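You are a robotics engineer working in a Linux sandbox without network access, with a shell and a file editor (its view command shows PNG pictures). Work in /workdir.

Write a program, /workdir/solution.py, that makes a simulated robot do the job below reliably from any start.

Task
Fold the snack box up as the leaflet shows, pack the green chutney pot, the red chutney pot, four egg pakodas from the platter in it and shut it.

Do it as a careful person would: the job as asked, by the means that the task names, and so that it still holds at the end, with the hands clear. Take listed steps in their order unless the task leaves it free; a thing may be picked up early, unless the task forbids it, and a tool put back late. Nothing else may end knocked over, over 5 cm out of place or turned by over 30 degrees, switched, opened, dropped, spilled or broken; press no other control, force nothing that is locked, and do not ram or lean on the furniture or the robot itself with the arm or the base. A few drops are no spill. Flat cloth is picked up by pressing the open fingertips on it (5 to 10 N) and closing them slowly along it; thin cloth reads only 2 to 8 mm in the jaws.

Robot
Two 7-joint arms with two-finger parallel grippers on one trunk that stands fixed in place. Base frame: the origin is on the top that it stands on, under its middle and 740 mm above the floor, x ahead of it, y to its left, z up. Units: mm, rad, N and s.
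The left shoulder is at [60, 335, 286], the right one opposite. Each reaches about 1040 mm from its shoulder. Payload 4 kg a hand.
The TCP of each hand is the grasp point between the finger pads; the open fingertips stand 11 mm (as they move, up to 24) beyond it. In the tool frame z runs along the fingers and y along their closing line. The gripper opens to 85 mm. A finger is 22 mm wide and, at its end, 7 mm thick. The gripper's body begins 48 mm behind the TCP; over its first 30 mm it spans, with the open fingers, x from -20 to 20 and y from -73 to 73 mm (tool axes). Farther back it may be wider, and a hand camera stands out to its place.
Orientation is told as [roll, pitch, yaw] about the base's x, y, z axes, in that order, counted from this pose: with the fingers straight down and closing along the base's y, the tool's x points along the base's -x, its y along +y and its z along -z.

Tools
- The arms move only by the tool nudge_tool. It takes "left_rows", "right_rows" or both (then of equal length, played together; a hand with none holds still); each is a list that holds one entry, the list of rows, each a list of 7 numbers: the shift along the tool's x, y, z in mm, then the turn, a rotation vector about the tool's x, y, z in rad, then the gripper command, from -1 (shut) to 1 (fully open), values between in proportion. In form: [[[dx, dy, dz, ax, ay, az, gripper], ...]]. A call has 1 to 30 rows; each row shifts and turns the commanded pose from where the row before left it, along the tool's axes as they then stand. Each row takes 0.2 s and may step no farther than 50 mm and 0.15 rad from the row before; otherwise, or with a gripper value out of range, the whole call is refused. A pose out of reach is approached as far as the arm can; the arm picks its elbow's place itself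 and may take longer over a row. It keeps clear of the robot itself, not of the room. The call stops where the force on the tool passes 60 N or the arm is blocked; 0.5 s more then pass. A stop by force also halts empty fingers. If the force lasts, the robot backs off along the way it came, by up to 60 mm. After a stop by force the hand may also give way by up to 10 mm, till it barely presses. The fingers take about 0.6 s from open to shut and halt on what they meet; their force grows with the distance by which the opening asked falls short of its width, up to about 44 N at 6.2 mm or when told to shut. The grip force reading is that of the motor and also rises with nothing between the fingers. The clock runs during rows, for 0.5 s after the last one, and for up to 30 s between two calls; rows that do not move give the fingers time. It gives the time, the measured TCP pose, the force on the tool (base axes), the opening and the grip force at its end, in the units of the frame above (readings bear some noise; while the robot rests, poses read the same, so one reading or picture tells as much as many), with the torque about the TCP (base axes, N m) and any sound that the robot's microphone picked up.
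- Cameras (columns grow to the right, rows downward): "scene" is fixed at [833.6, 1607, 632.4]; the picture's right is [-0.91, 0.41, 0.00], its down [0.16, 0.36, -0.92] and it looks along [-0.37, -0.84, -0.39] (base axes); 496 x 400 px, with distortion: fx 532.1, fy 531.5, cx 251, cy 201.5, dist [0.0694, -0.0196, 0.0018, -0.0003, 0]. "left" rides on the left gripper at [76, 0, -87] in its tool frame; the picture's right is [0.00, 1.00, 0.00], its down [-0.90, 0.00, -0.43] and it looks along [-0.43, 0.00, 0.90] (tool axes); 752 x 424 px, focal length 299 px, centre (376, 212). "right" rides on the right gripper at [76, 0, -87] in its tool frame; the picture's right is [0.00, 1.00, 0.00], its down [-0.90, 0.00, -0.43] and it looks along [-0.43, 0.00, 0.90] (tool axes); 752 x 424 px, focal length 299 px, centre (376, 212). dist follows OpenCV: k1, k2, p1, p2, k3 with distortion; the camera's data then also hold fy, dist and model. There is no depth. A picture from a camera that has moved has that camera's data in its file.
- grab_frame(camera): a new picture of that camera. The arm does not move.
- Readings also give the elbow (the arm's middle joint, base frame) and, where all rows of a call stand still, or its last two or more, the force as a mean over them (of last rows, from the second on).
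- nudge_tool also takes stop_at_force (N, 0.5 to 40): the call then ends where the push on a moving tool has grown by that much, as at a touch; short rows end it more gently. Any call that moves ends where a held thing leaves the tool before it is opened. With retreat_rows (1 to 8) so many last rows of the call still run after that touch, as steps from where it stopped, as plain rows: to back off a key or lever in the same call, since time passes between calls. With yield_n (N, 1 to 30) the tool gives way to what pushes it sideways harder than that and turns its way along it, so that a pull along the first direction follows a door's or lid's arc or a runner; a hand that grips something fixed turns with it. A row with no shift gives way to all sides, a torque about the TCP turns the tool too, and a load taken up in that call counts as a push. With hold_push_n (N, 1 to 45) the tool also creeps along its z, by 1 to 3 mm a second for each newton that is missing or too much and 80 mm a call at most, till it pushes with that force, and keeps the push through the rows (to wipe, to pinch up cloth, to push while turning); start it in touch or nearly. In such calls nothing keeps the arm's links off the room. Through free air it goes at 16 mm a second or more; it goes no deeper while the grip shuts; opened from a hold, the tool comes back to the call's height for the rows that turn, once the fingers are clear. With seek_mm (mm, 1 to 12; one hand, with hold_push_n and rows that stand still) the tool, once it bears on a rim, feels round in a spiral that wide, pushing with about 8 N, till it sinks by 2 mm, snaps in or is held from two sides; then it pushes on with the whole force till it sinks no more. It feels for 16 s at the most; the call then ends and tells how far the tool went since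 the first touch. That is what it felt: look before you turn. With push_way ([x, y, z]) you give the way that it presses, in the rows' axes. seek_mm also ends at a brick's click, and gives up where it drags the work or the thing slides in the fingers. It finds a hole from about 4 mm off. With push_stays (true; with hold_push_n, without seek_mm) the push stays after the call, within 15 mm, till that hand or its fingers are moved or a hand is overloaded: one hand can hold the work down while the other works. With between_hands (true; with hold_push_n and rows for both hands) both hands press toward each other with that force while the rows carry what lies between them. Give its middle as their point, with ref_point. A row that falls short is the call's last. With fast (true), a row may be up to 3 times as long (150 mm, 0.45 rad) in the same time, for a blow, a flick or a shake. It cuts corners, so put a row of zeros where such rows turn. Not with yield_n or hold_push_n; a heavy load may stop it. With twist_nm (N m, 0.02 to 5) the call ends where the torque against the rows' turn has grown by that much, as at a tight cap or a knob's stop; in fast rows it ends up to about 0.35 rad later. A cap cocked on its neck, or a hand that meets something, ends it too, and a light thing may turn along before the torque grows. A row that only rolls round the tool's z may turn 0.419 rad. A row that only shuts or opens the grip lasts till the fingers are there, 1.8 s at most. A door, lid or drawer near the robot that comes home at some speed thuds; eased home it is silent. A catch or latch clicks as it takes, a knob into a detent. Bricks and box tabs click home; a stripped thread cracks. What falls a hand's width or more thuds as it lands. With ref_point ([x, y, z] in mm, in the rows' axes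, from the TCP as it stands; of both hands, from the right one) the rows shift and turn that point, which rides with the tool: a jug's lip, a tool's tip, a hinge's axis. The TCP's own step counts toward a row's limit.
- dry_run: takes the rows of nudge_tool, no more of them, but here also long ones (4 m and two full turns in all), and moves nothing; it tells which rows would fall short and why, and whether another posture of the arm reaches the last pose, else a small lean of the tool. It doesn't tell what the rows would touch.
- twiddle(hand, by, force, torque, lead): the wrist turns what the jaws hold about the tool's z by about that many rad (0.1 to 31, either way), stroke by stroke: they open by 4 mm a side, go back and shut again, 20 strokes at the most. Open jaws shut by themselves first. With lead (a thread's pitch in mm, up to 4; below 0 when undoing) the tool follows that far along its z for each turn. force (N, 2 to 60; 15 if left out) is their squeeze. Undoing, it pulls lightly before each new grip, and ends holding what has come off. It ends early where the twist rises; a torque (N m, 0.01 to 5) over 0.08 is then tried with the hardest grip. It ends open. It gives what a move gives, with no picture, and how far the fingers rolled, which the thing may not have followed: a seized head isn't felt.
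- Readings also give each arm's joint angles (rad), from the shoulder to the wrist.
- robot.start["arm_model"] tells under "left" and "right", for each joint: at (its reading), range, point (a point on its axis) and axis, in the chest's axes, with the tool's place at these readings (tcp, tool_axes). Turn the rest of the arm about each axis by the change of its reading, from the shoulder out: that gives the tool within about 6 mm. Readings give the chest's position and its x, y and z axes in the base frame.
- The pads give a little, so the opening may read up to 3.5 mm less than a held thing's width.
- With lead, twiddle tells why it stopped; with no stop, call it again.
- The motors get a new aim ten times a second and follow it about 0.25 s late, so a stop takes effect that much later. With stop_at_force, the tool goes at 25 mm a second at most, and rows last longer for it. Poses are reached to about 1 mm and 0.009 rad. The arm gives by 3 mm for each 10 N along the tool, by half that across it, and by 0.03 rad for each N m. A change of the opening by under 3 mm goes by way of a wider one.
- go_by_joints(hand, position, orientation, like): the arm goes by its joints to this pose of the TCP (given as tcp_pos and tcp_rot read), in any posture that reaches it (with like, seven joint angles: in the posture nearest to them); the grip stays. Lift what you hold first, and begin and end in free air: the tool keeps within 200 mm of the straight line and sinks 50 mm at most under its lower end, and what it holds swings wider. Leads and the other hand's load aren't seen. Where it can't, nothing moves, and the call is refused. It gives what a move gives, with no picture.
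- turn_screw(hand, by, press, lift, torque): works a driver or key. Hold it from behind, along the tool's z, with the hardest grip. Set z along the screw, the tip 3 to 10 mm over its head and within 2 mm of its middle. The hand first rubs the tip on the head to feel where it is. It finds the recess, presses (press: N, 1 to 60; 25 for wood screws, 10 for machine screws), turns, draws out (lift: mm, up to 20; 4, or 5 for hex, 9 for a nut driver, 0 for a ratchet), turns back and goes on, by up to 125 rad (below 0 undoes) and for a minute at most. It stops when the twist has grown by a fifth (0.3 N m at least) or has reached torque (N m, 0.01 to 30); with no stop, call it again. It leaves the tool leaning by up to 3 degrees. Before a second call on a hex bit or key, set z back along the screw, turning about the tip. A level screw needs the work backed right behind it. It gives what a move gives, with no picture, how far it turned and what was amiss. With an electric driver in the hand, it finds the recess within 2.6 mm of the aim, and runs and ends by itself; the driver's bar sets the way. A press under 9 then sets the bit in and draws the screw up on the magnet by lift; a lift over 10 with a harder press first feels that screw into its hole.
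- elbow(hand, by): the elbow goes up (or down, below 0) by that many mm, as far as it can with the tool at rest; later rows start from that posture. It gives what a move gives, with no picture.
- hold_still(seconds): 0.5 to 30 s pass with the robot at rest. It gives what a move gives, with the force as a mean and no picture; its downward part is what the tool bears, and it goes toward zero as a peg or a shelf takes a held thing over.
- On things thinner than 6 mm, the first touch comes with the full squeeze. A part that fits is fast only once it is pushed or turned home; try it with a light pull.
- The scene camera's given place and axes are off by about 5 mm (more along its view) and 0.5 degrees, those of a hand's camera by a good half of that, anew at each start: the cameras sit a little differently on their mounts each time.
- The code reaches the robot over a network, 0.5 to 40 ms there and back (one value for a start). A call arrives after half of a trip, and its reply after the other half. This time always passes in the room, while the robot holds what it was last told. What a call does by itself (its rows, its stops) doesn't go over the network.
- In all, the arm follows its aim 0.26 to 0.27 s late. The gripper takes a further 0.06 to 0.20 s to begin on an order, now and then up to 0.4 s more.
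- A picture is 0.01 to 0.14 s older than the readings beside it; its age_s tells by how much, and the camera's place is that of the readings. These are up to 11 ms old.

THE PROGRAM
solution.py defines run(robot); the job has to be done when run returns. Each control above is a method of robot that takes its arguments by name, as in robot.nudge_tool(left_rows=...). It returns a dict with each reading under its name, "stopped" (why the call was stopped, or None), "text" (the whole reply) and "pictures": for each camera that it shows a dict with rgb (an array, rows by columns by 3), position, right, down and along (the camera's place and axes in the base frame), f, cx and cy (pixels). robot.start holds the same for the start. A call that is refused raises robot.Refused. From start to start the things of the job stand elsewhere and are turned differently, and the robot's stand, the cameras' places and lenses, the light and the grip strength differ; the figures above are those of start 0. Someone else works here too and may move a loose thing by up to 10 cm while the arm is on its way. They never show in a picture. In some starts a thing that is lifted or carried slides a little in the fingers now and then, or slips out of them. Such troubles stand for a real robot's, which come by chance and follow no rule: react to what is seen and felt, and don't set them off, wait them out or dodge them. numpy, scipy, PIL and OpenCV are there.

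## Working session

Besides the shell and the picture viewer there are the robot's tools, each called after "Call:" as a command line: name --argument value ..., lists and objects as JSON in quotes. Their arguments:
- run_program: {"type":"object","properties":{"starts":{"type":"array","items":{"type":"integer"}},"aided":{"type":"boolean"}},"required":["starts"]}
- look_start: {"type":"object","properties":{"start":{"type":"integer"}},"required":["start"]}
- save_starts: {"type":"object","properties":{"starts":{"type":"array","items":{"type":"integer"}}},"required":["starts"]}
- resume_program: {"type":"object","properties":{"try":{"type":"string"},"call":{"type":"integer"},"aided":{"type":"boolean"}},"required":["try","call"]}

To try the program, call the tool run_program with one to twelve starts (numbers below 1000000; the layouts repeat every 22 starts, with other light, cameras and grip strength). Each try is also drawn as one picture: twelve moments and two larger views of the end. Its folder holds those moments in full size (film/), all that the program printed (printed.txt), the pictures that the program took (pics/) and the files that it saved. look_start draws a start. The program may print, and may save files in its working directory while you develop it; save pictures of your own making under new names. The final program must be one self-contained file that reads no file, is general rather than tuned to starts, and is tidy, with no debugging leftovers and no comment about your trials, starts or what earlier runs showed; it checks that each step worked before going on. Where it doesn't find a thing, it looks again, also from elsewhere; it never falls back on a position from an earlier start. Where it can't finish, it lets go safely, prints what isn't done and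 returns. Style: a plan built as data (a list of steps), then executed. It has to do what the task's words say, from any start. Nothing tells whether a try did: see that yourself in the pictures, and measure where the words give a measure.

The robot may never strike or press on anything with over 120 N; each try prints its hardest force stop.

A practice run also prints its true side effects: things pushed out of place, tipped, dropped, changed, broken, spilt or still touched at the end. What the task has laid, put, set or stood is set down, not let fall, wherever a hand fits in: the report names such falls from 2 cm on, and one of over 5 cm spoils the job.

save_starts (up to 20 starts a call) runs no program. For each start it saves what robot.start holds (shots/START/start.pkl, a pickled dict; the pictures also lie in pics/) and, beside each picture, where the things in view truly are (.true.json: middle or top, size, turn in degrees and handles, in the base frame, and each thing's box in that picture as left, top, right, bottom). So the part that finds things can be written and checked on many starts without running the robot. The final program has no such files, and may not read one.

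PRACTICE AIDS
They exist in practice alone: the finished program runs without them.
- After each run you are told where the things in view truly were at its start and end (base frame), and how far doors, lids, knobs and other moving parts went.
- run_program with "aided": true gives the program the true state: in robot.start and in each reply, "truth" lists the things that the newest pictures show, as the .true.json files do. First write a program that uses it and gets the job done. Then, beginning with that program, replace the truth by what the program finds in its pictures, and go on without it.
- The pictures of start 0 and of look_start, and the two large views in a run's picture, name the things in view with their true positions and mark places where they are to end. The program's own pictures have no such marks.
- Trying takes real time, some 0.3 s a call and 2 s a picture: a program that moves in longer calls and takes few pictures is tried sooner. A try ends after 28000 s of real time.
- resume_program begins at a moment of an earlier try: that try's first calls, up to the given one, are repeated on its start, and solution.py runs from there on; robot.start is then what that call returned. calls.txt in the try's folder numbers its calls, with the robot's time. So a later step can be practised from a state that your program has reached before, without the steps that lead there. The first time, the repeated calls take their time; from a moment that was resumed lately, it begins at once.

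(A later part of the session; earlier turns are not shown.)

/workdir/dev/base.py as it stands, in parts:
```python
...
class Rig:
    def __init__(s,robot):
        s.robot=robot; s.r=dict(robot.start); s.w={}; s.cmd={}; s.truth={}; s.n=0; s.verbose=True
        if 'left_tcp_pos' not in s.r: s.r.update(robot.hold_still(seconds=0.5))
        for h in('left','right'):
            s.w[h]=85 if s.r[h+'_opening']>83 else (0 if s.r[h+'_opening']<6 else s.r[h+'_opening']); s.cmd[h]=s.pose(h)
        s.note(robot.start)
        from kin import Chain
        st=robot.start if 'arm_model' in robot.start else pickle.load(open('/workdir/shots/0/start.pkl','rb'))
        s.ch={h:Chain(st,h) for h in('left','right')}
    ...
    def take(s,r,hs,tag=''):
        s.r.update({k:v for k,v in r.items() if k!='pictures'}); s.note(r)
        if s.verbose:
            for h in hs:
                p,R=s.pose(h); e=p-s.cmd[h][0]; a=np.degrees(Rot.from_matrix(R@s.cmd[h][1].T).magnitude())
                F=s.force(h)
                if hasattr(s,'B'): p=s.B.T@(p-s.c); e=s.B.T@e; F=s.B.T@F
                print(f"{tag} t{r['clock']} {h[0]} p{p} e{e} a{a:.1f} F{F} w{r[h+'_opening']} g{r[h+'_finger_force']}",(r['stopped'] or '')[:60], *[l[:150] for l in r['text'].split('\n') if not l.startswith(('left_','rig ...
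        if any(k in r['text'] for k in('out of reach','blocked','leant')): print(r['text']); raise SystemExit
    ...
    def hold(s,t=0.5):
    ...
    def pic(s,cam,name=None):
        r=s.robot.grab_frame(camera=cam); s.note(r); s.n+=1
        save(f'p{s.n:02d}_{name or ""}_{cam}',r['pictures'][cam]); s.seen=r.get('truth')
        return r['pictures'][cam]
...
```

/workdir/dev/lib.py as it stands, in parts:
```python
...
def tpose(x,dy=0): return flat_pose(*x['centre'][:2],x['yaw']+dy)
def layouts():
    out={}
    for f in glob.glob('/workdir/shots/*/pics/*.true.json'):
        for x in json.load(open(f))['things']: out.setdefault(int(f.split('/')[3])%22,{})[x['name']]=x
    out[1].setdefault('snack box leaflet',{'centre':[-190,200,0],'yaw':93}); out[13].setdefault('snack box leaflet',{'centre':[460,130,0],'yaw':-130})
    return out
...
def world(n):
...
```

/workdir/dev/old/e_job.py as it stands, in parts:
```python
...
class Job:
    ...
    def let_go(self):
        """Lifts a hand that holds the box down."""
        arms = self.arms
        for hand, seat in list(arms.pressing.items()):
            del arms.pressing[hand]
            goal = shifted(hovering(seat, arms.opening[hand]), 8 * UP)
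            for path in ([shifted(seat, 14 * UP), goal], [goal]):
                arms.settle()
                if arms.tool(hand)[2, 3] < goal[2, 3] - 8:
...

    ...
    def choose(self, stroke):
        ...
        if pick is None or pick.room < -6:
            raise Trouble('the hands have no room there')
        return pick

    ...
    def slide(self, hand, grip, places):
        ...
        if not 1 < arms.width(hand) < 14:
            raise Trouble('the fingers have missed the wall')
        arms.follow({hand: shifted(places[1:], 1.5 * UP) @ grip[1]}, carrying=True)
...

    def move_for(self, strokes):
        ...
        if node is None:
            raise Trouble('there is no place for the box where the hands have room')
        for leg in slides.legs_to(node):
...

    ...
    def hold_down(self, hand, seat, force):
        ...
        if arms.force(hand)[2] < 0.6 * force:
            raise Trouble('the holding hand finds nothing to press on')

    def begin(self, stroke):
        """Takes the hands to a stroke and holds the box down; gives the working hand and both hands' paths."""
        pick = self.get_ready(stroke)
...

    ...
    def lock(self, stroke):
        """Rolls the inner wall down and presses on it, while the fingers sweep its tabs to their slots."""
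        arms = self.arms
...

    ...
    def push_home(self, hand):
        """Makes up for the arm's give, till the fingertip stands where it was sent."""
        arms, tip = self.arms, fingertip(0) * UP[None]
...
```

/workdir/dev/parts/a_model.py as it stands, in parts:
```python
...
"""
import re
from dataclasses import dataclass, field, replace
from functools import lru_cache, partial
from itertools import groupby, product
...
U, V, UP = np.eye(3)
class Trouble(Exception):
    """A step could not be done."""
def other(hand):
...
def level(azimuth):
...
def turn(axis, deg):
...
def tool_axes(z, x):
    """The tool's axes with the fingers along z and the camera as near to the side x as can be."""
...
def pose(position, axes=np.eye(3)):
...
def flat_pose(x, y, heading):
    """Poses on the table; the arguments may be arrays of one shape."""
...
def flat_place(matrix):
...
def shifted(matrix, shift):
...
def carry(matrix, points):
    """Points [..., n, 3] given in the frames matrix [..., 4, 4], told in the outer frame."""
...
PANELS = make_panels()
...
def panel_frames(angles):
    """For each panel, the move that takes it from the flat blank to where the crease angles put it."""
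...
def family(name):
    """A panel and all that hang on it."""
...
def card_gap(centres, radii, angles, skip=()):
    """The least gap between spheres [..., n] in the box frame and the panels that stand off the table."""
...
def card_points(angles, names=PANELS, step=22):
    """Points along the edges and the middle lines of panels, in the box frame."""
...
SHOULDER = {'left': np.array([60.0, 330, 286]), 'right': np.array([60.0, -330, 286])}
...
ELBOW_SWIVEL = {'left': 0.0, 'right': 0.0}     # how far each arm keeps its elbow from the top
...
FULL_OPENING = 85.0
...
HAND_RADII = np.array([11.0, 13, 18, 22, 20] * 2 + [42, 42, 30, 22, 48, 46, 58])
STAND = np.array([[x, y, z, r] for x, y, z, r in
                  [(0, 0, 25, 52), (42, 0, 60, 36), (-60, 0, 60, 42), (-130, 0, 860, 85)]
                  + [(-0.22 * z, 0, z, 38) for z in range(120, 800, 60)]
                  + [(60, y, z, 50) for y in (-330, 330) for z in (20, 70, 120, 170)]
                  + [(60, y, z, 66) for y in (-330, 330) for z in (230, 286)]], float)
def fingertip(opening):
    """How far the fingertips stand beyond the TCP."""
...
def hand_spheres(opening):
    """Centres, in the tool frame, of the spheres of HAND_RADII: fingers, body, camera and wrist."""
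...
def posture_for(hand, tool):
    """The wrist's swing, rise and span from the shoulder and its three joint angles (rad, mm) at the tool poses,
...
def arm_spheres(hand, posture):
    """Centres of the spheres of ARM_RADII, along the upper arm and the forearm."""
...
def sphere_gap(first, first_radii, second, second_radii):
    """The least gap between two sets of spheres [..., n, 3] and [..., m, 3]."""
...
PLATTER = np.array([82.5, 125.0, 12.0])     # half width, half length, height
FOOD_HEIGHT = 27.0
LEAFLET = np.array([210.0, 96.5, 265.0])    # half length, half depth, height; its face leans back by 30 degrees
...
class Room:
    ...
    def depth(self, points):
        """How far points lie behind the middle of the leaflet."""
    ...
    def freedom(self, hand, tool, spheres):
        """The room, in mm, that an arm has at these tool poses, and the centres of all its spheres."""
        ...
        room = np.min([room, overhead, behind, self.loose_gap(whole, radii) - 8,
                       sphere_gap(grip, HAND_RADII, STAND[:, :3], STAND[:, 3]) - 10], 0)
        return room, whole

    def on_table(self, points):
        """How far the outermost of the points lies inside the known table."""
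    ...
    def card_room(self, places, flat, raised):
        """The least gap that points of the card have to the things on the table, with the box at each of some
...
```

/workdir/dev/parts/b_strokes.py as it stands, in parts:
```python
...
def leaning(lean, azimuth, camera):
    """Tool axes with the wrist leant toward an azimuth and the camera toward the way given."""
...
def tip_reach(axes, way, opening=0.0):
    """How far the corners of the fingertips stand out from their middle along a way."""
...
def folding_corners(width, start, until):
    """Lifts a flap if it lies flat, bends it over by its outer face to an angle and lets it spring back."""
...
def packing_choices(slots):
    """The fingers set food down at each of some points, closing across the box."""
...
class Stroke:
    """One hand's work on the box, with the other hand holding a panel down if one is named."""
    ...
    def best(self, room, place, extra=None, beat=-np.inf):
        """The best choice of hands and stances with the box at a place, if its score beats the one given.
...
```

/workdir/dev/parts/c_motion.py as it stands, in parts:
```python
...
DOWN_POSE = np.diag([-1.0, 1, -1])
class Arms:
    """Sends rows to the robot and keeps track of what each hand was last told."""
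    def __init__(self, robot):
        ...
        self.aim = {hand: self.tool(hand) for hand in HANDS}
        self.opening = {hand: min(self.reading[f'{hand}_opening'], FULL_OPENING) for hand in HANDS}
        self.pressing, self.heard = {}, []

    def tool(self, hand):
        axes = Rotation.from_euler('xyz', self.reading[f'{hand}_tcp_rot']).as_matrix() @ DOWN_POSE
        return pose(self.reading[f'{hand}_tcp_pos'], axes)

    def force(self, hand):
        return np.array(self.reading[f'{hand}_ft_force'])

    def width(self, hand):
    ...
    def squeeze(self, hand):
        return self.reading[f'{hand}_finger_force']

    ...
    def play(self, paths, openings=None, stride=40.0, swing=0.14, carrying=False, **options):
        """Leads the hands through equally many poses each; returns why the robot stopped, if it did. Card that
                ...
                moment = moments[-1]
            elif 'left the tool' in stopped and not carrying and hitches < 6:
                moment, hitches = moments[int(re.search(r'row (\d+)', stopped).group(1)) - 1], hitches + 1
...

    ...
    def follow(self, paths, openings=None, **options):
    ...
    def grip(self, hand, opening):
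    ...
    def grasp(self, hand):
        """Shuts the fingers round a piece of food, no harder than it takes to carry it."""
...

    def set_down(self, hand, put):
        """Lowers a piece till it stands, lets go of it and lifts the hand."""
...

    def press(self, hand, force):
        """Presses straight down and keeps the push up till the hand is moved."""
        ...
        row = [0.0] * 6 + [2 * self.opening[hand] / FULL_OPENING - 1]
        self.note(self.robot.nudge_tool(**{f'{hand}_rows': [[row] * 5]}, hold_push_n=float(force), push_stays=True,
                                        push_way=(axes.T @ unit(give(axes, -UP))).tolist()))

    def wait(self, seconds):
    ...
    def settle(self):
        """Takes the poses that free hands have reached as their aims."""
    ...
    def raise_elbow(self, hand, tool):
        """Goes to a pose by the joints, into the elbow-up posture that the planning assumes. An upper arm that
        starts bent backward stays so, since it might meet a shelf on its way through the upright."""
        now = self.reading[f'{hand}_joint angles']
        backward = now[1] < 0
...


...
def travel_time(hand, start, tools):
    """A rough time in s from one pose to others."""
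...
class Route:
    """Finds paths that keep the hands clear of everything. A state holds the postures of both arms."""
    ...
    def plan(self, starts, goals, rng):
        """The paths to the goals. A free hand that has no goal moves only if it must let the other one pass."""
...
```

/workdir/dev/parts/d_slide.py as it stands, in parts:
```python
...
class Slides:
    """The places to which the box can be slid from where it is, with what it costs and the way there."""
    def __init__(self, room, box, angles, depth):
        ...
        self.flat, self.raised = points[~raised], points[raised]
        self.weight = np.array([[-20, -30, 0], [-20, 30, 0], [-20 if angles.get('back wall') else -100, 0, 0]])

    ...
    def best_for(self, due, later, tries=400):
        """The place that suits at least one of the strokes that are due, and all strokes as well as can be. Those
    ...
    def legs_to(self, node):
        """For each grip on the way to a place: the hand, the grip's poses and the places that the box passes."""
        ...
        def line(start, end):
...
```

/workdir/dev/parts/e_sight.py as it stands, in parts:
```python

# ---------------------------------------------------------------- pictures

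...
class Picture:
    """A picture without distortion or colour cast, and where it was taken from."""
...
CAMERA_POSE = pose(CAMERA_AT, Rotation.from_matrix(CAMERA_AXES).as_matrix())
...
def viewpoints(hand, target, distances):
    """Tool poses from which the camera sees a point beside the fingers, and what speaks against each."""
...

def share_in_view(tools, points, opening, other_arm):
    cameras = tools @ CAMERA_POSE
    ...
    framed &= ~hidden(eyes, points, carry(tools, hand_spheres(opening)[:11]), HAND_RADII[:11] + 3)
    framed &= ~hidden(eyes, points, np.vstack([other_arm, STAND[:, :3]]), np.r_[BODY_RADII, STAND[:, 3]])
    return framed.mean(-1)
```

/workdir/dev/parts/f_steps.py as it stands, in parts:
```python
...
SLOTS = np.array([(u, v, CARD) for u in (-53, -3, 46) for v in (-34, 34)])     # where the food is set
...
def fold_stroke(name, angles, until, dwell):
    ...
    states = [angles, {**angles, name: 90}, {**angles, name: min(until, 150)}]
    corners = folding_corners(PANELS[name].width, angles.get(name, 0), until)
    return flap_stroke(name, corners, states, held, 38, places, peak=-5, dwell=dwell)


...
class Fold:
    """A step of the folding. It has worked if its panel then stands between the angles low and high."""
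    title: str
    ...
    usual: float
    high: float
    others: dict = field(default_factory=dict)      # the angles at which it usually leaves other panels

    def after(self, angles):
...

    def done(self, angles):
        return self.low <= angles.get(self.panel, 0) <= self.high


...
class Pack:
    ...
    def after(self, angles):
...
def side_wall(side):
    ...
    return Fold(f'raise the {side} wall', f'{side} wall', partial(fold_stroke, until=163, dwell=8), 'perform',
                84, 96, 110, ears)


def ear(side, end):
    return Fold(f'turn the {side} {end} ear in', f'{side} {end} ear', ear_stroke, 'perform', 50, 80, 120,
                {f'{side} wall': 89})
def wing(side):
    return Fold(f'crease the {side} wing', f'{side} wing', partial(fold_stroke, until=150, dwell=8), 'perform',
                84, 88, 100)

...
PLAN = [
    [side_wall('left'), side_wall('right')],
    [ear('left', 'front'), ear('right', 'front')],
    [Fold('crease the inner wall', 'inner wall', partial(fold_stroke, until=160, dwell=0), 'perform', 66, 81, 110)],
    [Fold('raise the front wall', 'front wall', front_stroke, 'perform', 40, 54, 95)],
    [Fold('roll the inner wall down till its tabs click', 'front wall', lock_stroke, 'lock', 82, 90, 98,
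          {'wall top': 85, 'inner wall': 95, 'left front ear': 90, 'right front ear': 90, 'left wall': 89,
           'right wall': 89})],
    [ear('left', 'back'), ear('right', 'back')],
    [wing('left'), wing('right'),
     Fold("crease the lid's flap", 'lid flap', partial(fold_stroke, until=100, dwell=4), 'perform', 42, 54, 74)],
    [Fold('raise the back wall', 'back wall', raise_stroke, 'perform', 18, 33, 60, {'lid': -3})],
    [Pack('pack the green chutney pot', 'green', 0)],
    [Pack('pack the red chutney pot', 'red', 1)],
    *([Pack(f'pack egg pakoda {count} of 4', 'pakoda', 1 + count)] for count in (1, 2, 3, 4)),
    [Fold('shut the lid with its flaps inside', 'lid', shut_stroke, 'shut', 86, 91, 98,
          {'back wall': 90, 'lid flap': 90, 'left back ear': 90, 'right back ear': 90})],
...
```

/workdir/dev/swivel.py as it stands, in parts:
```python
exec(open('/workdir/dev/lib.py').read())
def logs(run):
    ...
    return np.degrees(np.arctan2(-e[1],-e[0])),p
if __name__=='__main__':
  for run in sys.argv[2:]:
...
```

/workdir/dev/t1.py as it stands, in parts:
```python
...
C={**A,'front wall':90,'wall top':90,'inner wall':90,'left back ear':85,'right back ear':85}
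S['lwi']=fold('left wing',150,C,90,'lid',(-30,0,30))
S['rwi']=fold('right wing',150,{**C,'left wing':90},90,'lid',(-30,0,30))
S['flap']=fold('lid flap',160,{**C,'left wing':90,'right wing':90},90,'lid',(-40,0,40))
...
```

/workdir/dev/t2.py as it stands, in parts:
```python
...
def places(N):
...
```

```bash
cd /workdir && cat > dev/parts/g_job.py <<'EOF'


# ---------------------------------------------------------------- the job

CARRY_HEIGHT = 70.0     # how high the food is lifted on its way
FOOD_OPENING = 64.0
ATTEMPTS = 4


def hovering(tool, opening, rise=0.0):
    """The pose at least some way straight above, with the fingertips over the walls."""
    tip = tool[2, 3] + fingertip(opening) * tool[2, 2] - tip_reach(tool[:3, :3], UP, opening)
    return shifted(tool, max(rise, HOVER - tip) * UP)


def displacement(first, second):
    """How far the corners of the box's floor lie apart at two places."""
    corners = PANELS['floor'].outline
    return np.linalg.norm(carry(first, corners) - carry(second, corners), axis=1).max()


def azimuth_of(way):
    return np.degrees(np.arctan2(way[1], way[0]))


class Job:
    def __init__(self, robot):
        self.arms = Arms(robot)
        self.eyes = Eyes(robot, self.arms)
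        self.rng = np.random.default_rng(0)
        self.room = self.box = None
        self.angles, self.packed = {}, {}
        self.todo = [list(steps) for steps in PLAN]
        self.failures = 0

    # ---- getting about

    def travel(self, goals, openings=None, carrying=None):
        arms = self.arms
        arms.settle()
        starts = {hand: arms.tool(hand) for hand in HANDS}
        openings = arms.opening | (openings or {})
        widest = {hand: max(openings[hand], arms.opening[hand]) for hand in HANDS}
        free = [hand for hand in HANDS if hand in goals or starts[hand][2, 3] > HOVER + 15]
        route = Route(self.room, self.box, self.angles, widest, free, carrying).plan(starts, goals, self.rng)
        if carrying:
            arms.follow(route, openings, carrying=True)
        else:
            arms.follow(route, openings, stride=75, swing=0.3, fast=True)

    def let_go(self):
        """Lifts a hand that holds the box down."""
        arms = self.arms
        for hand, seat in list(arms.pressing.items()):
            del arms.pressing[hand]
            goal = shifted(hovering(seat, arms.opening[hand], 14), 8 * UP)
            for path in ([shifted(seat, 14 * UP), goal], [goal]):
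                arms.settle()
                if arms.tool(hand)[2, 3] < goal[2, 3] - 8:
                    arms.follow({hand: path})

    def back_off(self):
        """Opens fingers that pinch something and lifts both hands off the work."""
        arms = self.arms
        for hand in (hand for hand in HANDS if hand not in arms.pressing):
            arms.settle()
            if arms.width(hand) > 1.2 and arms.squeeze(hand) > 4:
                arms.play({hand: [arms.aim[hand]] * 4}, {hand: min(max(34, arms.width(hand) + 12), FULL_OPENING)})
            arms.play({hand: [hovering(arms.aim[hand], arms.opening[hand], 15)]})
        self.let_go()

    def make_way(self, worker, tools, target=None):
        """A goal for the idle hand, if it would be in the way of the other one at these poses, or in its view of a
        target."""
        arms, idle = self.arms, other(worker)
        bodies = self.room.freedom(worker, tools, hand_spheres(FULL_OPENING))[1].reshape(-1, 3)
        radii = np.tile(BODY_RADII, len(tools))
        if target is not None:
            bodies = np.vstack([bodies, np.linspace((tools[0] @ CAMERA_POSE)[:3, 3], target, 4)[1:]])
            radii = np.r_[radii, 70, 130, 170]
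        azimuths = azimuth_of(self.box[:3, 3] - SHOULDER[idle]) + np.sign(SHOULDER[idle][1]) * np.arange(-10, 101, 10)
        spots = np.array([arms.tool(idle)] + [
            pose(SHOULDER[idle] * [1, 1, 0] + reach * level(azimuth) + height * UP, tool_axes(-UP, level(azimuth + roll)))
            for azimuth, reach, height, roll in product(azimuths, range(300, 630, 80), (180, 260, 340), (-70, 0, 70))])
        free, body = self.room.freedom(idle, spots, hand_spheres(arms.opening[idle]))
        apart = sphere_gap(body, BODY_RADII, bodies, radii)
        apart = np.minimum(apart, card_gap(carry(np.linalg.inv(self.box), body), BODY_RADII, self.angles) + 15)
        if apart[0] > 25 and spots[0, 2, 3] > 110:
            return {}
        inside = np.minimum(self.room.on_table(spots[:, None, :3, 3]) + 150, -self.room.depth(spots[:, :3, 3]))
        scores = (np.minimum(np.minimum(apart - 25, inside), 15) + 5 * np.minimum(free - 12, 0)
                  - 3 * travel_time(idle, spots[0], spots))
        return {idle: spots[1 + scores[1:].argmax()]}

    # ---- looking

    def go_and_view(self, points, unlike=(), hands=HANDS, distances=(280, 350)):
        """Takes a hand to where its camera sees some points well, and gives the picture. Views like those of the
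        pictures in unlike count for less."""
        arms, options = self.arms, []
        self.let_go()
        for hand in hands:
            tools, costs = viewpoints(hand, points.mean(0), distances)
            free, body = self.room.freedom(hand, tools, hand_spheres(FULL_OPENING))
            free = np.minimum(free, card_gap(carry(np.linalg.inv(self.box), body), BODY_RADII, self.angles) - 10)
            scores = (30 * share_in_view(tools, points, arms.opening[hand]) - costs + 0.3 * np.minimum(free, 12)
                      - travel_time(hand, arms.tool(hand), tools))
            for picture in unlike:
                scores -= 3 * ((tools @ CAMERA_POSE)[:, :3, 0] @ picture.place[:3, 0] + 1) ** 2
            options += [(score, hand, tool) for score, tool in zip(scores[free > 2], tools[free > 2])]
        for _, hand, tool in sorted(options, key=lambda option: -option[0])[:24:4]:
            try:
                self.travel({hand: tool, **self.make_way(hand, tool[None], points.mean(0))})
                return self.eyes.take(hand)
            except NoWay:
                continue
        raise Trouble('no hand can get a view of the work')

    def inspect(self, panels=()):
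        """Looks at the box from above, to find its place and the angles of some of its panels."""
        shown = set().union({'floor'}, *(family(name) | {PANELS[name].parent} for name in panels)) if panels else PANELS
        pictures = []
        for attempt in range(ATTEMPTS):
            points = carry(self.box, card_points(self.angles, sorted(shown), 45))
            pictures.append(self.go_and_view(points, pictures, distances=(400, 470) if attempt else (280, 350)))
            scene = self.eyes.take('scene')
            self.room = self.eyes.track_room(scene, self.room, self.box, self.angles)
            found = self.eyes.find_box([*pictures[-2:], scene], self.room, self.box, self.angles, panels)
            if found:
                self.box, self.angles = found
                return
        raise Trouble('the box is not to be seen')

    def glance(self, hands):
        """Makes sure from where the hands hover that the box has not been moved."""
        place = self.eyes.track_box(hands, self.room, self.box, self.angles)
        if place is None or displacement(place, self.box) > 12:
            raise Trouble('the box is not where it was')
        self.box = place

    # ---- getting ready

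    def survey(self):
        """Finds the blank, the leaflet, the platter and the table; the hands look about if that takes more."""
        arms = self.arms
        pictures = [self.eyes.first(camera) for camera in ('scene', *HANDS)]
        for swing in (0, 40, -80, 40):
            if swing:
                arms.follow({hand: [arms.aim[hand] @ pose([0, 0, 0], turn(UP, swing))] for hand in HANDS})
                pictures = [self.eyes.take(camera) for camera in ('scene', *HANDS)] + pictures[1:]
            found = self.eyes.survey(pictures)
            if found:
                self.box, self.room = found
                return
        raise Trouble('the blank, the platter and the leaflet are not all to be seen')

    def stand_up(self, hand):
        """Brings an arm that starts with its elbow low into the posture that the planning assumes."""
        arms, start = self.arms, self.arms.tool(hand)
        elbow = arm_spheres(hand, posture_for(hand, start)[0])[2]
        if np.linalg.norm(elbow - arms.reading[f'{hand}_elbow']) > 80 or arms.reading[f'{hand}_joint angles'][1] < 0:
            height = LEAFLET[2] + 75
            arms.follow({hand: [shifted(start, (height - start[2, 3]) * UP - 57 * self.room.leaflet[:3, 1])]})
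            way = level(azimuth_of(self.box[:3, 3] - SHOULDER[hand]))
            arms.raise_elbow(hand, pose(SHOULDER[hand] * [1, 1, 0] + 500 * way + height * UP, tool_axes(-UP, way)))

    def calibrate(self, hand):
        """Learns how a hand's camera sits on its mount, from views of the blank that differ in their turn."""
        for _ in range(ATTEMPTS):
            pictures = []
            for distances in ((200, 260), (330, 400), (200, 260)):
                points = carry(self.box, card_points(self.angles, step=45))
                pictures.append(self.go_and_view(points, pictures, [hand], distances))
            place = self.eyes.calibrate(pictures, self.room, self.box)
            if place is not None:
                self.box = place
                return
            self.inspect()
        raise Trouble(f'the {hand} camera does not see the blank well')

    # ---- sliding the box

    def slide(self, hand, grip, places, opening):
        """Leads the box through some places by a pinched wall, or with the fingertips pressing on its floor."""
        arms, pinching = self.arms, opening == PINCH_OPENING
        goals = {hand: hovering(self.box @ grip[0], opening), **self.make_way(hand, places[::3] @ grip[1])}
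        self.travel(goals, {hand: opening})
        self.glance([hand])
        arms.follow({hand: self.box @ grip[[0, 1, 1]]})
        if pinching:
            arms.grip(hand, 0)
            if not 1 < arms.width(hand) < 14:
                raise Trouble('the fingers have missed the wall')
        try:
            arms.follow({hand: shifted(places, (1.5 if pinching else -5) * UP) @ grip[1]}, carrying=pinching)
        finally:
            self.box = flat_pose(*flat_place(arms.tool(hand) @ np.linalg.inv(grip[1])))
        arms.follow({hand: self.box @ grip[[1, 1, 1, 1, 0]]}, {hand: [0, 18, 18, 18, 18] if pinching else opening})

    def move_box(self):
        """Slides the box to where the hands have room for the steps that are due, and for the next ones too."""
        angles, later = self.angles, []
        for before, steps in zip(self.todo, self.todo[1:]):
            for step in before:
                angles = step.after(angles)
            if len(later) < 5 and (isinstance(before[0], Fold) or isinstance(steps[0], Fold)):
                later += [self.stroke_for(step, angles) for step in steps]
        slides = Slides(self.room, self.box, self.angles, 18 if self.packed else 26)
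        node = slides.best_for([self.stroke_for(step, self.angles) for step in self.todo[0]], later)
        if node is None:
            raise Trouble('there is no place for the box where the hands have room')
        for leg in slides.legs_to(node):
            self.slide(*leg, slides.grips.openings[0])
            self.inspect()

    def stroke_for(self, step, angles):
        if isinstance(step, Fold):
            return step.maker(step.panel, angles)
        spots = carry(self.room.platter, np.array(list(product((-40, 40), (-80, 80), [25]))))
        tools = np.array([[pose(spot, leaning(lean, azimuth, level(azimuth + 90))) for spot in spots]
                          for lean, azimuth in product((0, 20), range(0, 360, 30))])
        bare = replace(self.room, platter_height=-99)
        reach = {hand: bare.freedom(hand, tools, hand_spheres(FOOD_OPENING))[0].max(0).min() for hand in HANDS}
        return Stroke(packing_choices(SLOTS), hands=[hand for hand in HANDS if reach[hand] >= min(0, max(reach.values()))])

    def room_for(self, step):
        """Whether the hands have room for a step here, and how well."""
        pick = self.stroke_for(step, self.angles).best(self.room, self.box, self.effort)
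        return (pick.room > 0, pick.score) if pick else (False, -np.inf)

    # ---- strokes

    def effort(self, hand, tools):
        """What it costs to get to some poses. After a failure, chance has a say, so that other stances get a try."""
        return 1.5 * travel_time(hand, self.arms.tool(hand), tools) + self.rng.uniform(0, 2 * self.failures, len(tools))

    def hold_down(self, hand, seat, force):
        arms = self.arms
        arms.settle()
        arms.follow({hand: [shifted(seat, rise * UP) for rise in (12, 4, -2)]})
        arms.pressing[hand] = seat
        arms.press(hand, force)
        if arms.force(hand)[2] < 0.6 * force:
            raise Trouble('the holding hand finds nothing to press on')

    def begin(self, stroke):
        """Takes the hands to a stroke and holds the box down; gives the working hand and both hands' paths."""
        pick = stroke.best(self.room, self.box, self.effort)
        if pick is None or pick.room < -6:
            raise Trouble('the hands have no room there')
        worker, holder = pick.hand, other(pick.hand)
        paths = {worker: stroke.work.paths[pick.work], holder: stroke.hold.paths[pick.hold]}
        openings = {worker: stroke.work.openings[0], holder: stroke.hold.openings[0]}
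        self.travel({hand: hovering(self.box @ paths[hand][0], openings[hand]) for hand in HANDS}, openings)
        self.glance([holder, worker])
        self.hold_down(holder, self.box @ paths[holder][0], stroke.force)
        return worker, self.box @ paths[worker], self.box @ paths[holder]

    def perform(self, stroke):
        """Plays a stroke up to its peak, lets the crease set there and plays the rest."""
        (hand, path, _), openings = self.begin(stroke), stroke.work.openings
        self.arms.follow({hand: path[:stroke.peak]}, {hand: openings[:stroke.peak]})
        if not openings.any():
            self.push_home(hand)
        if stroke.dwell:
            self.arms.wait(stroke.dwell)
        self.arms.follow({hand: path[stroke.peak:]}, {hand: openings[stroke.peak:]})

    def push_home(self, hand):
        """Makes up for the arm's give, till the fingertip stands where it was sent."""
        arms, tip = self.arms, fingertip(0) * UP[None]
        wanted = carry(arms.aim[hand], tip)[0]
        for _ in range(3):
            missing = wanted - carry(arms.tool(hand), tip)[0]
            if np.linalg.norm(missing) < 1.8 or np.linalg.norm(arms.force(hand)) > 28:
                break
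            arms.follow({hand: [shifted(arms.aim[hand], 1.3 * missing)]})

    def lock(self, stroke):
        """Rolls the inner wall down and presses on it, while the fingers sweep its tabs to their slots."""
        arms = self.arms
        fork, path, holds = self.begin(stroke)
        presser = other(fork)
        arms.heard.clear()
        arms.follow({fork: path}, {fork: stroke.work.openings})
        self.let_go()
        self.travel({presser: shifted(holds[-1], 22 * UP)})
        self.hold_down(presser, holds[-1], 37)
        for opening in (7.5, 4, 15, 6, 0, 15, 5, 15, 0, 15):
            if arms.heard.count('click') < 2:
                arms.grip(fork, opening)
        arms.grip(fork, 34)
        self.let_go()
        arms.follow({fork: [shifted(path[-1], rise * UP) for rise in (20, 56)]})

    def shut(self, stroke):
        """Leads the lid over and presses it home; the other hand holds the box, then tucks the flap in."""
        arms = self.arms
        pusher, path, tucks = self.begin(stroke)
        tucker, handover = other(pusher), len(path) - len(TUCKING) - 3
        arms.follow({pusher: path[:handover]})
        del arms.pressing[tucker]
        arms.settle()
        arms.follow({tucker: [shifted(arms.tool(tucker), 24 * UP)]})
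        arms.settle()
        arms.follow({pusher: path[handover:-3], tucker: tucks[handover:-3]}, stride=12)
        arms.wait(stroke.dwell)
        arms.follow({pusher: path[-3:]})

    def fold(self, step):
        getattr(self, step.action)(self.stroke_for(step, self.angles))
        self.angles = step.after(self.angles)
        self.inspect([step.panel])
        if not step.done(self.angles):
            raise Trouble(f'the {step.panel} stands at {self.angles[step.panel]:.0f} degrees')

    # ---- the food

    def find_food(self, kind):
        """Where a piece of a kind stands that is not yet packed, and where the other pieces stand."""
        pictures = []
        for attempt in range(ATTEMPTS):
            points = carry(self.room.platter, np.array(list(product((-1, 0, 1), (-1, 0, 1), [1]))) * PLATTER)
            if attempt:
                points = np.linspace(points, carry(self.box, SLOTS[[0, 1, 2, 3, 4, 5, 0, 1, 2]]), 4)[attempt]
            pictures.append(self.go_and_view(points, pictures, distances=(420, 490) if attempt else (280, 350)))
            self.room, pieces = self.eyes.find_food(pictures[-1], self.room, self.box)
            stowed = carry(self.box, SLOTS[list(self.packed)])
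            for index, (what, foot) in enumerate(pieces):
                if what == kind and (np.linalg.norm(stowed - foot, axis=1) > 20).all():
                    return foot, np.array([spot for _, spot in pieces[:index] + pieces[index + 1:]]).reshape(-1, 3)
        raise Trouble(f'no {kind} piece is to be seen')

    def food_grips(self, foot, neighbours, slot):
        """The hand, and its poses for taking a piece of food and for setting it down at a slot in the box."""
        ways, options = packing_choices(SLOTS[[slot]]), []
        bare = replace(self.room, platter_height=-99)
        stands = np.array([pose(foot, turn(UP, azimuth)) @ pose(-SLOTS[slot]) for azimuth in range(0, 360, 10)])
        puts, takes = self.box @ ways.keys, stands @ ways.keys
        for hand in HANDS:
            free, body = bare.freedom(hand, takes, hand_spheres(FOOD_OPENING))
            free = np.minimum(free, card_gap(carry(np.linalg.inv(self.box), body), BODY_RADII, self.angles) + 8)
            if len(neighbours):
                free = np.minimum(free, sphere_gap(body[..., :10, :], HAND_RADII[:10], neighbours + 13 * UP, 14))
            free = np.minimum(np.minimum(free, bare.freedom(hand, puts, ways.spheres)[0]), 15)
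            scores = (free + 3 * np.minimum(free, 0) - ways.costs[:, None] - travel_time(hand, puts, takes)
                      - travel_time(hand, self.arms.tool(hand), takes))
            way, stand = np.unravel_index(scores.argmax(), scores.shape)
            options.append((scores.max(), free[way, stand], hand, takes[way, stand], puts[way, 0]))
        _, free, hand, take, put = max(options, key=lambda option: option[0])
        if free < -8:
            raise Trouble('the food is out of reach')
        return hand, take, put

    def pack(self, step):
        arms = self.arms
        foot, neighbours = self.find_food(step.kind)
        hand, take, put = self.food_grips(foot, neighbours, step.slot)
        self.travel({hand: shifted(take, CARRY_HEIGHT * UP), **self.make_way(hand, np.array([take, put]))},
                    {hand: FOOD_OPENING})
        seen = self.eyes.track_food(hand, step.kind, foot)
        if seen is None:
            raise Trouble('the food is not where it was')
        take = shifted(take, seen - foot)
        arms.follow({hand: [shifted(take, rise * UP) for rise in (45, 20, 0, 0)]})
        arms.grasp(hand)
        try:
            arms.follow({hand: [shifted(take, rise * UP) for rise in (8, 30, CARRY_HEIGHT)]}, carrying=True)
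            self.travel({hand: shifted(put, CARRY_HEIGHT * UP)}, carrying=hand)
            put = np.linalg.inv(self.box) @ put
            self.glance([hand])
            arms.set_down(hand, self.box @ put)
        except Trouble:
            self.put_back(hand, take)
            raise
        if self.eyes.track_food(hand, step.kind, carry(self.box, SLOTS)[step.slot]) is None:
            raise Trouble('the food does not lie at its place in the box')
        self.packed[step.slot] = step.kind

    def put_back(self, hand, take):
        """Sets a piece that is still in the fingers down where it was taken, or else right below."""
        arms = self.arms
        if arms.holds_food(hand):
            try:
                self.travel({hand: shifted(take, CARRY_HEIGHT * UP)}, carrying=hand)
            except Trouble:
                take = shifted(arms.tool(hand), (FOOD_HEIGHT / 2 - arms.tool(hand)[2, 3]) * UP)
            arms.set_down(hand, take, arms.tool(hand)[2, 3] - take[2, 3])

    # ---- the whole of it

    def next_step(self):
        """The due step that is easiest here. The box is moved first if a step does not fit, and as early as can be,
        since it gets about less easily with each panel that stands up."""
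        steps = self.todo[0]
        fits = [self.room_for(step) for step in steps]
        if not (all if steps in PLAN else any)(fit for fit, _ in fits):
            self.move_box()
            fits = [self.room_for(step) for step in steps]
        return steps[fits.index(max(fits))]

    def tick_off(self, step):
        self.failures = 0
        self.todo[0].remove(step)
        if not self.todo[0]:
            self.todo.pop(0)

    def recover(self, step):
        """Gets clear after a failure and takes stock; tells whether the step has worked after all."""
        self.back_off()
        self.inspect([step.panel] if isinstance(step, Fold) else [])
        return isinstance(step, Fold) and step.done(self.angles)

    def work(self):
        self.survey()
        for hand in HANDS:
            self.stand_up(hand)
        for hand in HANDS:
            self.calibrate(hand)
        step = None
        while self.todo:
            try:
                if not (self.failures and self.recover(step)):
                    step = None
                    step = self.next_step()
                    (self.fold if isinstance(step, Fold) else self.pack)(step)
                self.tick_off(step)
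            except Trouble as trouble:
                print(f'{step.title if step else "move the box"}: {trouble}')
                self.failures += 1
                if self.failures > ATTEMPTS:
                    raise Trouble('too many attempts have failed') from trouble


def run(robot):
    job = Job(robot)
    try:
        job.work()
        print('The box is folded, packed and shut.')
    except (Trouble, robot.Refused) as trouble:
        with suppress(Trouble, robot.Refused):
            job.back_off()
        print(f'Stopped, since {trouble}. Not done:', '; '.join(step.title for steps in job.todo for step in steps))
EOF
python - <<'EOF'
p='dev/parts/a_model.py'
s=open(p).read()
s=s.replace("import re\nfrom dataclasses","import re\nfrom contextlib import suppress\nfrom dataclasses")
open(p,'w').write(s)
p='dev/parts/c_motion.py'
s=open(p).read()
i=s.index('    def set_down'); j=s.index('    def press(')
s=s[:i]+'''    def holds_food(self, hand):
        return self.width(hand) > max(self.opening[hand] + 0.7, 24) and self.squeeze(hand) > 5

    def set_down(self, hand, put, unsure=16.0):
        """Lowers a piece till it stands, feeling for the last of the way; lets go of it and lifts the hand."""
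        self.follow({hand: [shifted(put, unsure * UP)]}, carrying=True)
        self.play({hand: [shifted(put, rise * UP) for rise in (10, 5, 2, -1, -4)]}, stop_at_force=2.5, carrying=True)
        self.settle()
        self.follow({hand: [shifted(self.aim[hand], rise * UP) for rise in (0, 0, 0, 0, 20, 72)]},
                    {hand: self.width(hand) + 10})

'''+s[j:]
open(p,'w').write(s)
p='dev/parts/e_sight.py'
s=open(p).read()
s=s.replace("def share_in_view(tools, points, opening, other_arm):","def share_in_view(tools, points, opening):").replace("np.vstack([other_arm, STAND[:, :3]]), np.r_[BODY_RADII, STAND[:, 3]])","STAND[:, :3], STAND[:, 3])")
open(p,'w').write(s)
p='dev/parts/f_steps.py'
s=open(p).read()
s=s.replace('''It has worked if its panel then stands between the angles low and high."""''','''It has worked if its panel then stands at the angle low or more."""''').replace("    high: float\n","")
s=s.replace("return self.low <= angles.get(self.panel, 0) <= self.high","return angles.get(self.panel, 0) >= self.low")
s=s.replace("84, 96, 110, ears","84, 96, ears").replace("50, 80, 120,","50, 80,").replace("84, 88, 100)","84, 88)").replace("66, 81, 110)","66, 81)").replace("40, 54, 95)","40, 54)").replace("82, 90, 98,","82, 90,").replace("42, 54, 74)","42, 54)").replace("18, 33, 60,","18, 33,").replace("86, 91, 98,","86, 91,")
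s=s.replace('''    corners = folding_corners(PANELS[name].width, angles.get(name, 0), until)
''','''    start = angles.get(name, 0)
    corners = folding_corners(PANELS[name].width, start, min(until + (6 if start > 30 else 0), 165))
''')
open(p,'w').write(s)
EOF
cat > dev/fake.py <<'EOF'
"""kinematic stand-in: planning only"""
exec(open('/workdir/dev/lib.py').read())
from types import SimpleNamespace
class Fake:
    Refused=KeyError
    def __init__(s,n):
        s.start=pickle.load(open(f'/workdir/shots/{n%22}/start.pkl','rb')); s.r={k:v for k,v in s.start.items() if k!='pictures'}; s.r['stopped']=None; s.t=0; s.calls=0
        s.T={h:pose(s.r[h+'_tcp_pos'],Rotation.from_euler('xyz',s.r[h+'_tcp_rot']).as_matrix()@DOWN_POSE) for h in HANDS}
    def reply(s):
        for h in HANDS: s.r[h+'_tcp_pos']=s.T[h][:3,3].copy(); s.r[h+'_tcp_rot']=Rotation.from_matrix(s.T[h][:3,:3]@DOWN_POSE).as_euler('xyz')
        s.calls+=1; s.r['heard']='click'; return dict(s.r)
    def nudge_tool(s,**k):
        for h in HANDS:
            if h+'_rows' in k:
                rows=k[h+'_rows'][0]
                for r in rows: s.T[h]=s.T[h]@pose(r[:3],Rotation.from_rotvec(r[3:6]).as_matrix())
                w=(r[6]+1)*42.5; s.r[h+'_opening']=max(w,3) ; s.r[h+'_finger_force']=20 if w<43 else 0; s.r[h+'_ft_force']=[0,0,k.get('hold_push_n',0)]
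        s.t+=0.2*len(rows)+0.5; return s.reply()
    def hold_still(s,seconds): s.t+=seconds; return s.reply()
    def go_by_joints(s,hand,position,orientation,like): s.T[hand]=pose(position,Rotation.from_euler('xyz',orientation).as_matrix()@DOWN_POSE); return s.reply()
class Eyes:
    def __init__(s,robot,arms): s.arms=arms; s.left=[('green',(-39,78)),('red',(39,78))]+[('pakoda',p) for p in product((-39,39),(-82,-6))]; s.n=0
    def first(s,c): return None
    def take(s,c): s.n+=1; return SimpleNamespace(place=s.arms.tool(c)@CAMERA_POSE) if c in HANDS else None
    def survey(s,p): return s.world
    def calibrate(s,p,room,box): return box
    def track_room(s,p,room,box,angles): return room
    def find_box(s,p,room,box,angles,panels): return box,angles
    def track_box(s,hands,room,box,angles): s.n+=1; return box
    def find_food(s,p,room,box): return room,[(k,carry(room.platter,np.array([[*p,12.]]))[0]) for k,p in s.left]
    def track_food(s,hand,kind,foot):
        s.n+=1
        if foot[2]>10: s.left.remove(next(x for x in s.left if x[0]==kind))
        return foot
def trial(n,seed=0):
    rb=Fake(n); ELBOW_SWIVEL.update(left=0.,right=0.); j=Job(rb); box,room=world(n); out=[]; t0=time.time()
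    if seed:
        g=np.random.default_rng(seed*100+n)
        for _ in range(200):
            b=shifted(box,g.uniform(40,100)*level(g.uniform(0,360))); pts=card_points({})
            if room.card_room(b,pts,pts[:0])>0 and room.on_table(carry(b,PANELS['floor'].outline))>-30: box=b; break
    j.eyes.world=box,room
    do,sl=j.tick_off,j.slide
    def do2(step): do(step); out.append(''.join(w[0] for w in getattr(step,'panel','p').split()))
    def sl2(h,g,p,o): sl(h,g,p,o); out.append(f"[{h[0].upper()}{','.join(str(round(x)) for x in flat_place(j.box))}]")
    j.tick_off,j.slide=do2,sl2
    try: j.work(); res='ok'
    except Trouble as e: res=f'FAIL {e}'
    print(n,res,f'sim {rb.t:.0f}s calls {rb.calls} pics {j.eyes.n} cpu {time.time()-t0:.0f}s',' '.join(out),flush=True)
if __name__=='__main__':
    for a in sys.argv[1:]: trial(*map(int,a.split(':')))
EOF
export OMP_NUM_THREADS=1 && (python dev/fake.py 8 4 > /tmp/f0.txt 2>&1 & python dev/fake.py 13 1 > /tmp/f1.txt 2>&1; wait); cat /tmp/f0.txt /tmp/f1.txt
```

```text
8 ok sim 487s calls 204 pics 78 cpu 32s lw rw rfe lfe iw fw fw [L446,374,28] lbe rbe lf rw lw [L346,474,-80] bw p p p p p p l
4 ok sim 503s calls 205 pics 81 cpu 50s [L162,-158,56] rw lw lfe rfe iw fw fw [R282,42,62] rbe lbe rw lw lf bw p p p p p p [R242,-18,38] l
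13 ok sim 490s calls 207 pics 81 cpu 42s [R314,414,19] lw rw rfe lfe iw fw fw [L274,254,-125] rbe lbe lw lf rw bw [L334,474,-77] p p p p p p l
1 ok sim 513s calls 211 pics 84 cpu 80s [R163,193,-60] rw lw lfe rfe iw fw fw [R243,13,-90] rbe lbe [R223,273,-78] lf lw rw bw [R243,53,-84] p p p p p p l
```

```bash
cd /workdir && df -h . | tail -1 && du -sh runs && cp dev/aid.py dev/old/aid.py && cat > dev/aid.py <<'EOF'
exec(open('/workdir/dev/lib.py').read())
T0=time.time()
def pname(n): return n[10:].replace('side','wall').replace('lid wing','wing').replace('lid front flap','lid flap')
class Spy:
    """logs calls"""
    def __init__(s,robot):
        s.r=robot; s.start=robot.start; s.Refused=robot.Refused; s.job=None; s.n=0; s.truth={}; s.seen=[]; s.tag=''; s.loud=False; s.clock=0
    def absorb(s,r):
        t=r.get('truth') or []; s.seen=t['things'] if isinstance(t,dict) else t
        for x in s.seen: s.truth[x['name']]=x
    def __getattr__(s,k):
        f=getattr(s.r,k)
        def g(**kw):
            r=f(**kw); s.n+=1; j=s.job; s.clock=r.get('clock',s.clock)
            if k=='grab_frame':
                s.absorb(r); p=dict(r['pictures'][kw['camera']]); p['rgb']=cv2.imencode('.png',p['rgb'])[1]
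                pickle.dump(dict(shot=p,camera=kw['camera'],truth=s.seen,all=dict(s.truth),tag=s.tag,reading={a:b for a,b in {**j.arms.reading,**r}.items() if a not in('pictures','truth','arm_model')},
                    box=j.box,angles=dict(j.angles),packed=dict(j.packed),room=None if j.room is None else (j.room.leaflet,j.room.platter,j.room.table)),open(f"p{s.n:03d}_{kw['camera']}.pkl",'wb'))
            else:
                odd=[l[:140] for l in r['text'].split('\n') if l and not l.startswith(('left_','right_','clock','chest','left joints','right joints','stopped'))]
                o=f"#{s.n} t{r['clock']:.0f} {k[:4]}{len((kw.get('left_rows') or kw.get('right_rows') or [[]])[0])}"
                B=j.box if j is not None and j.box is not None else np.eye(4)
                for h in HANDS:
                    if h+'_rows' in kw or kw.get('hand')==h or k=='hold_still' or (j and h in j.arms.pressing):
                        R=Rotation.from_euler('xyz',r[h+'_tcp_rot']).as_matrix()@DOWN_POSE
                        tp=carry(np.linalg.inv(B),(np.array(r[h+'_tcp_pos'])+R[:,2]*fingertip(r[h+'_opening']))[None])[0]
                        F=B[:3,:3].T@r[h+'_ft_force']
                        o+=f" | {h[0].upper()} {tp[0]:.0f},{tp[1]:.0f},{tp[2]:.0f} F{F[0]:.0f},{F[1]:.0f},{F[2]:.0f} w{r[h+'_opening']:.0f} g{r[h+'_finger_force']:.0f} de{np.linalg.norm(arm_spheres(h,posture_for(h,pose(r[h+'_tcp_pos'],R))[0])[2]-r[h+'_elbow']):.0f}"
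                o=' '.join([o,(r['stopped'] or '')[:110],*odd]); log(o)
                pickle.dump({'n':s.n,**{a:b for a,b in r.items() if a not in('pictures','truth')}},open('log.pkl','ab'))
                if s.loud or r['stopped'] and 'left the tool' not in r['stopped'] and 'stop_at_force' not in kw: print(o)
            return r
        return g
def log(o): open('log.txt','a').write(o+'\n')
def true_angles(things): return {pname(x['name']):x['now'] for x in things if 'now' in x}
def true_box(seen,all_):
    """box pose from hinge pivots"""
    b=next((x for x in seen if x['name']=='snack box'),None)
    if b is None: return None
    M=tpose(b,-90); A=[np.zeros(2)]; Bp=[b['centre'][:2]]; F=panel_frames(true_angles(all_.values()))
    for x in seen:
        n=pname(x['name'])
        if n in('left wall','right wall','front wall','back wall','lid','lid flap','inner wall') and 'pivot' in x:
            A.append(carry(F[n],PANELS[n].hinge[None])[0,:2]); Bp.append(x['pivot'][:2])
    A=np.array(A); Bp=np.array(Bp,float)
    if len(A)>2 and np.abs(carry(M,np.c_[A,0*A[:,0]])[:,:2]-Bp).max()<8:
        a=A-A.mean(0); c=Bp-Bp.mean(0); h=np.degrees(np.arctan2((a[:,0]*c[:,1]-a[:,1]*c[:,0]).sum(),(a*c).sum()))
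        M=flat_pose(*(Bp.mean(0)-turn(UP,h)[:2,:2]@A.mean(0)),h)
    return M
def short(n): return {'left wing':'lwg','right wing':'rwg'}.get(n) or ''.join(w[0] for w in n.split())
KIND={'green chutney pot':'green','red chutney pot':'red','egg pakoda':'pakoda'}
def true_food(seen): return [(KIND[x['name']],np.array([*x['centre'][:2],x['foot_top_z'][0]],float)) for x in seen if x['name'] in KIND]
class TrueEyes:
    def __init__(s,robot,arms): s.spy,s.arms=robot,arms; s.last=None
    def first(s,c): return Picture(c,s.spy.start['pictures'][c])
    def take(s,c):
        p=Picture(c,s.spy.grab_frame(camera=c)['pictures'][c]); p.seen=s.spy.seen; return p
    def survey(s,pics):
        s.spy.absorb(s.spy.start); c=s.spy.truth['snack box']['centre']; L=layouts()
        return world(min(L,key=lambda n:np.linalg.norm(np.subtract(L[n]['snack box']['centre'],c))))
    def place(s,pics):
        return next((b for b in (true_box(p.seen,s.spy.truth) for p in pics) if b is not None),None)
    def calibrate(s,pics,room,box): return s.place(pics[::-1])
    def track_room(s,pic,room,box,angles):
        T={x['name']:tpose(x) for x in pic.seen if x['name'] in('platter','snack box leaflet')}; new=replace(room,leaflet=T.get('snack box leaflet',room.leaflet),platter=T.get('platter',room.platter))
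        return new if max(abs(new.leaflet-room.leaflet).max(),abs(new.platter-room.platter).max())>4 else room
    def find_box(s,pics,room,box,angles,panels):
        b=s.place(pics[::-1]); a=true_angles(s.spy.truth.values())
        return None if b is None else (b,angles|{n:a[n] for n in panels})
    def track_box(s,hands,room,box,angles):
        s.spy.tag='glance'; pics=[s.take(h) for h in hands]; s.spy.tag=''; b=s.place(pics); return s.place([s.take('scene')]) if b is None else b
    def find_food(s,pic,room,box): return room,true_food(pic.seen)
    def track_food(s,hand,kind,foot):
        s.spy.tag='food'; p=s.take(hand); s.spy.tag=''
        return next((f for k,f in true_food(p.seen) if k==kind and np.linalg.norm(f-foot)<20),None)
def keep(j):
    a=j.arms; e=j.eyes
    pickle.dump(dict(box=j.box,angles=j.angles,packed=j.packed,room=(j.room.leaflet,j.room.platter,j.room.table),todo=[[t.title for t in g] for g in j.todo],opening=a.opening,swivel=dict(ELBOW_SWIVEL),truth=j.robot.truth,
        eyes={k:v for k,v in vars(e).items() if k in('mounts','kinds')}),open(f'state_{j.robot.n}.pkl','wb'))
def restore(j,run,call):
    st=pickle.load(open(f'/workdir/runs/{run}/state_{call}.pkl','rb')); by={t.title:t for g in PLAN for t in g}
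    j.box,j.angles,j.packed,j.room=st['box'],st['angles'],st['packed'],Room(*st['room']); j.todo=[[by[t] for t in g] for g in st['todo']]
    j.arms.opening=st['opening']; ELBOW_SWIVEL.update(st['swivel']); j.robot.truth=st['truth']; j.robot.n+=call; vars(j.eyes).update(st['eyes'])
    j.survey=lambda:None; j.stand_up=j.calibrate=lambda h:None
def dev_run(robot,true_eyes=False,resume=None,until=None,loud=False):
    global Eyes,Job
    spy=Spy(robot); spy.loud=loud
    if true_eyes: Eyes=TrueEyes
    if resume: spy.start=spy.hold_still(seconds=0.5)
    Base=Job
    class DevJob(Base):
        def __init__(j,r):
            Base.__init__(j,r); spy.job=j; j.told={}; j.line=[]
            if resume: restore(j,*resume)
        def report(j,what):
            a=true_angles(spy.truth.values()); ch=' '.join(f'{short(k)}{v:.0f}'+(f'/{j.angles.get(k,0):.0f}' if abs(v-j.angles.get(k,0))>2.5 else '') for k,v in a.items() if abs(v-j.told.get(k,0))>3.5)
            j.told.update({k:v for k,v in a.items() if abs(v-j.told.get(k,0))>3.5}); b=true_box(spy.seen,spy.truth)
            o=f"@{spy.n} {what}: {ch}"+(f" e{displacement(b,j.box):.1f}" if b is not None and not true_eyes else ''); log(o+f' t{spy.clock:.0f} [{time.time()-T0:.0f}s]'); j.line.append(o); keep(j)
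        def tick_off(j,step):
            Base.tick_off(j,step); j.report(short(getattr(step,'panel','pack')))
            if until and step.title.startswith(until): raise Trouble('dev stop')
        def calibrate(j,h): Base.calibrate(j,h); j.report('cal')
        def move_box(j): Base.move_box(j); j.report('move '+','.join(str(round(x)) for x in flat_place(j.box)))
        def recover(j,step):
            r=Base.recover(j,step); j.report('recover'); return r
    Job=DevJob
    try: final_run(spy)
    finally: print(' | '.join(spy.job.line),f'[t{spy.clock:.0f}, {time.time()-T0:.0f}s]')
final_run=run
def load(f):
    d=pickle.load(open(f,'rb')); d['shot']['rgb']=cv2.imdecode(d['shot']['rgb'],1); return d
EOF
cat > solution.py <<'EOF'
exec(open('/workdir/dev/aid.py').read())
def run(robot): dev_run(robot,true_eyes=True)
EOF
```

```text
/dev/vda        252G  2.4G   79G   3% /
759M	runs
```

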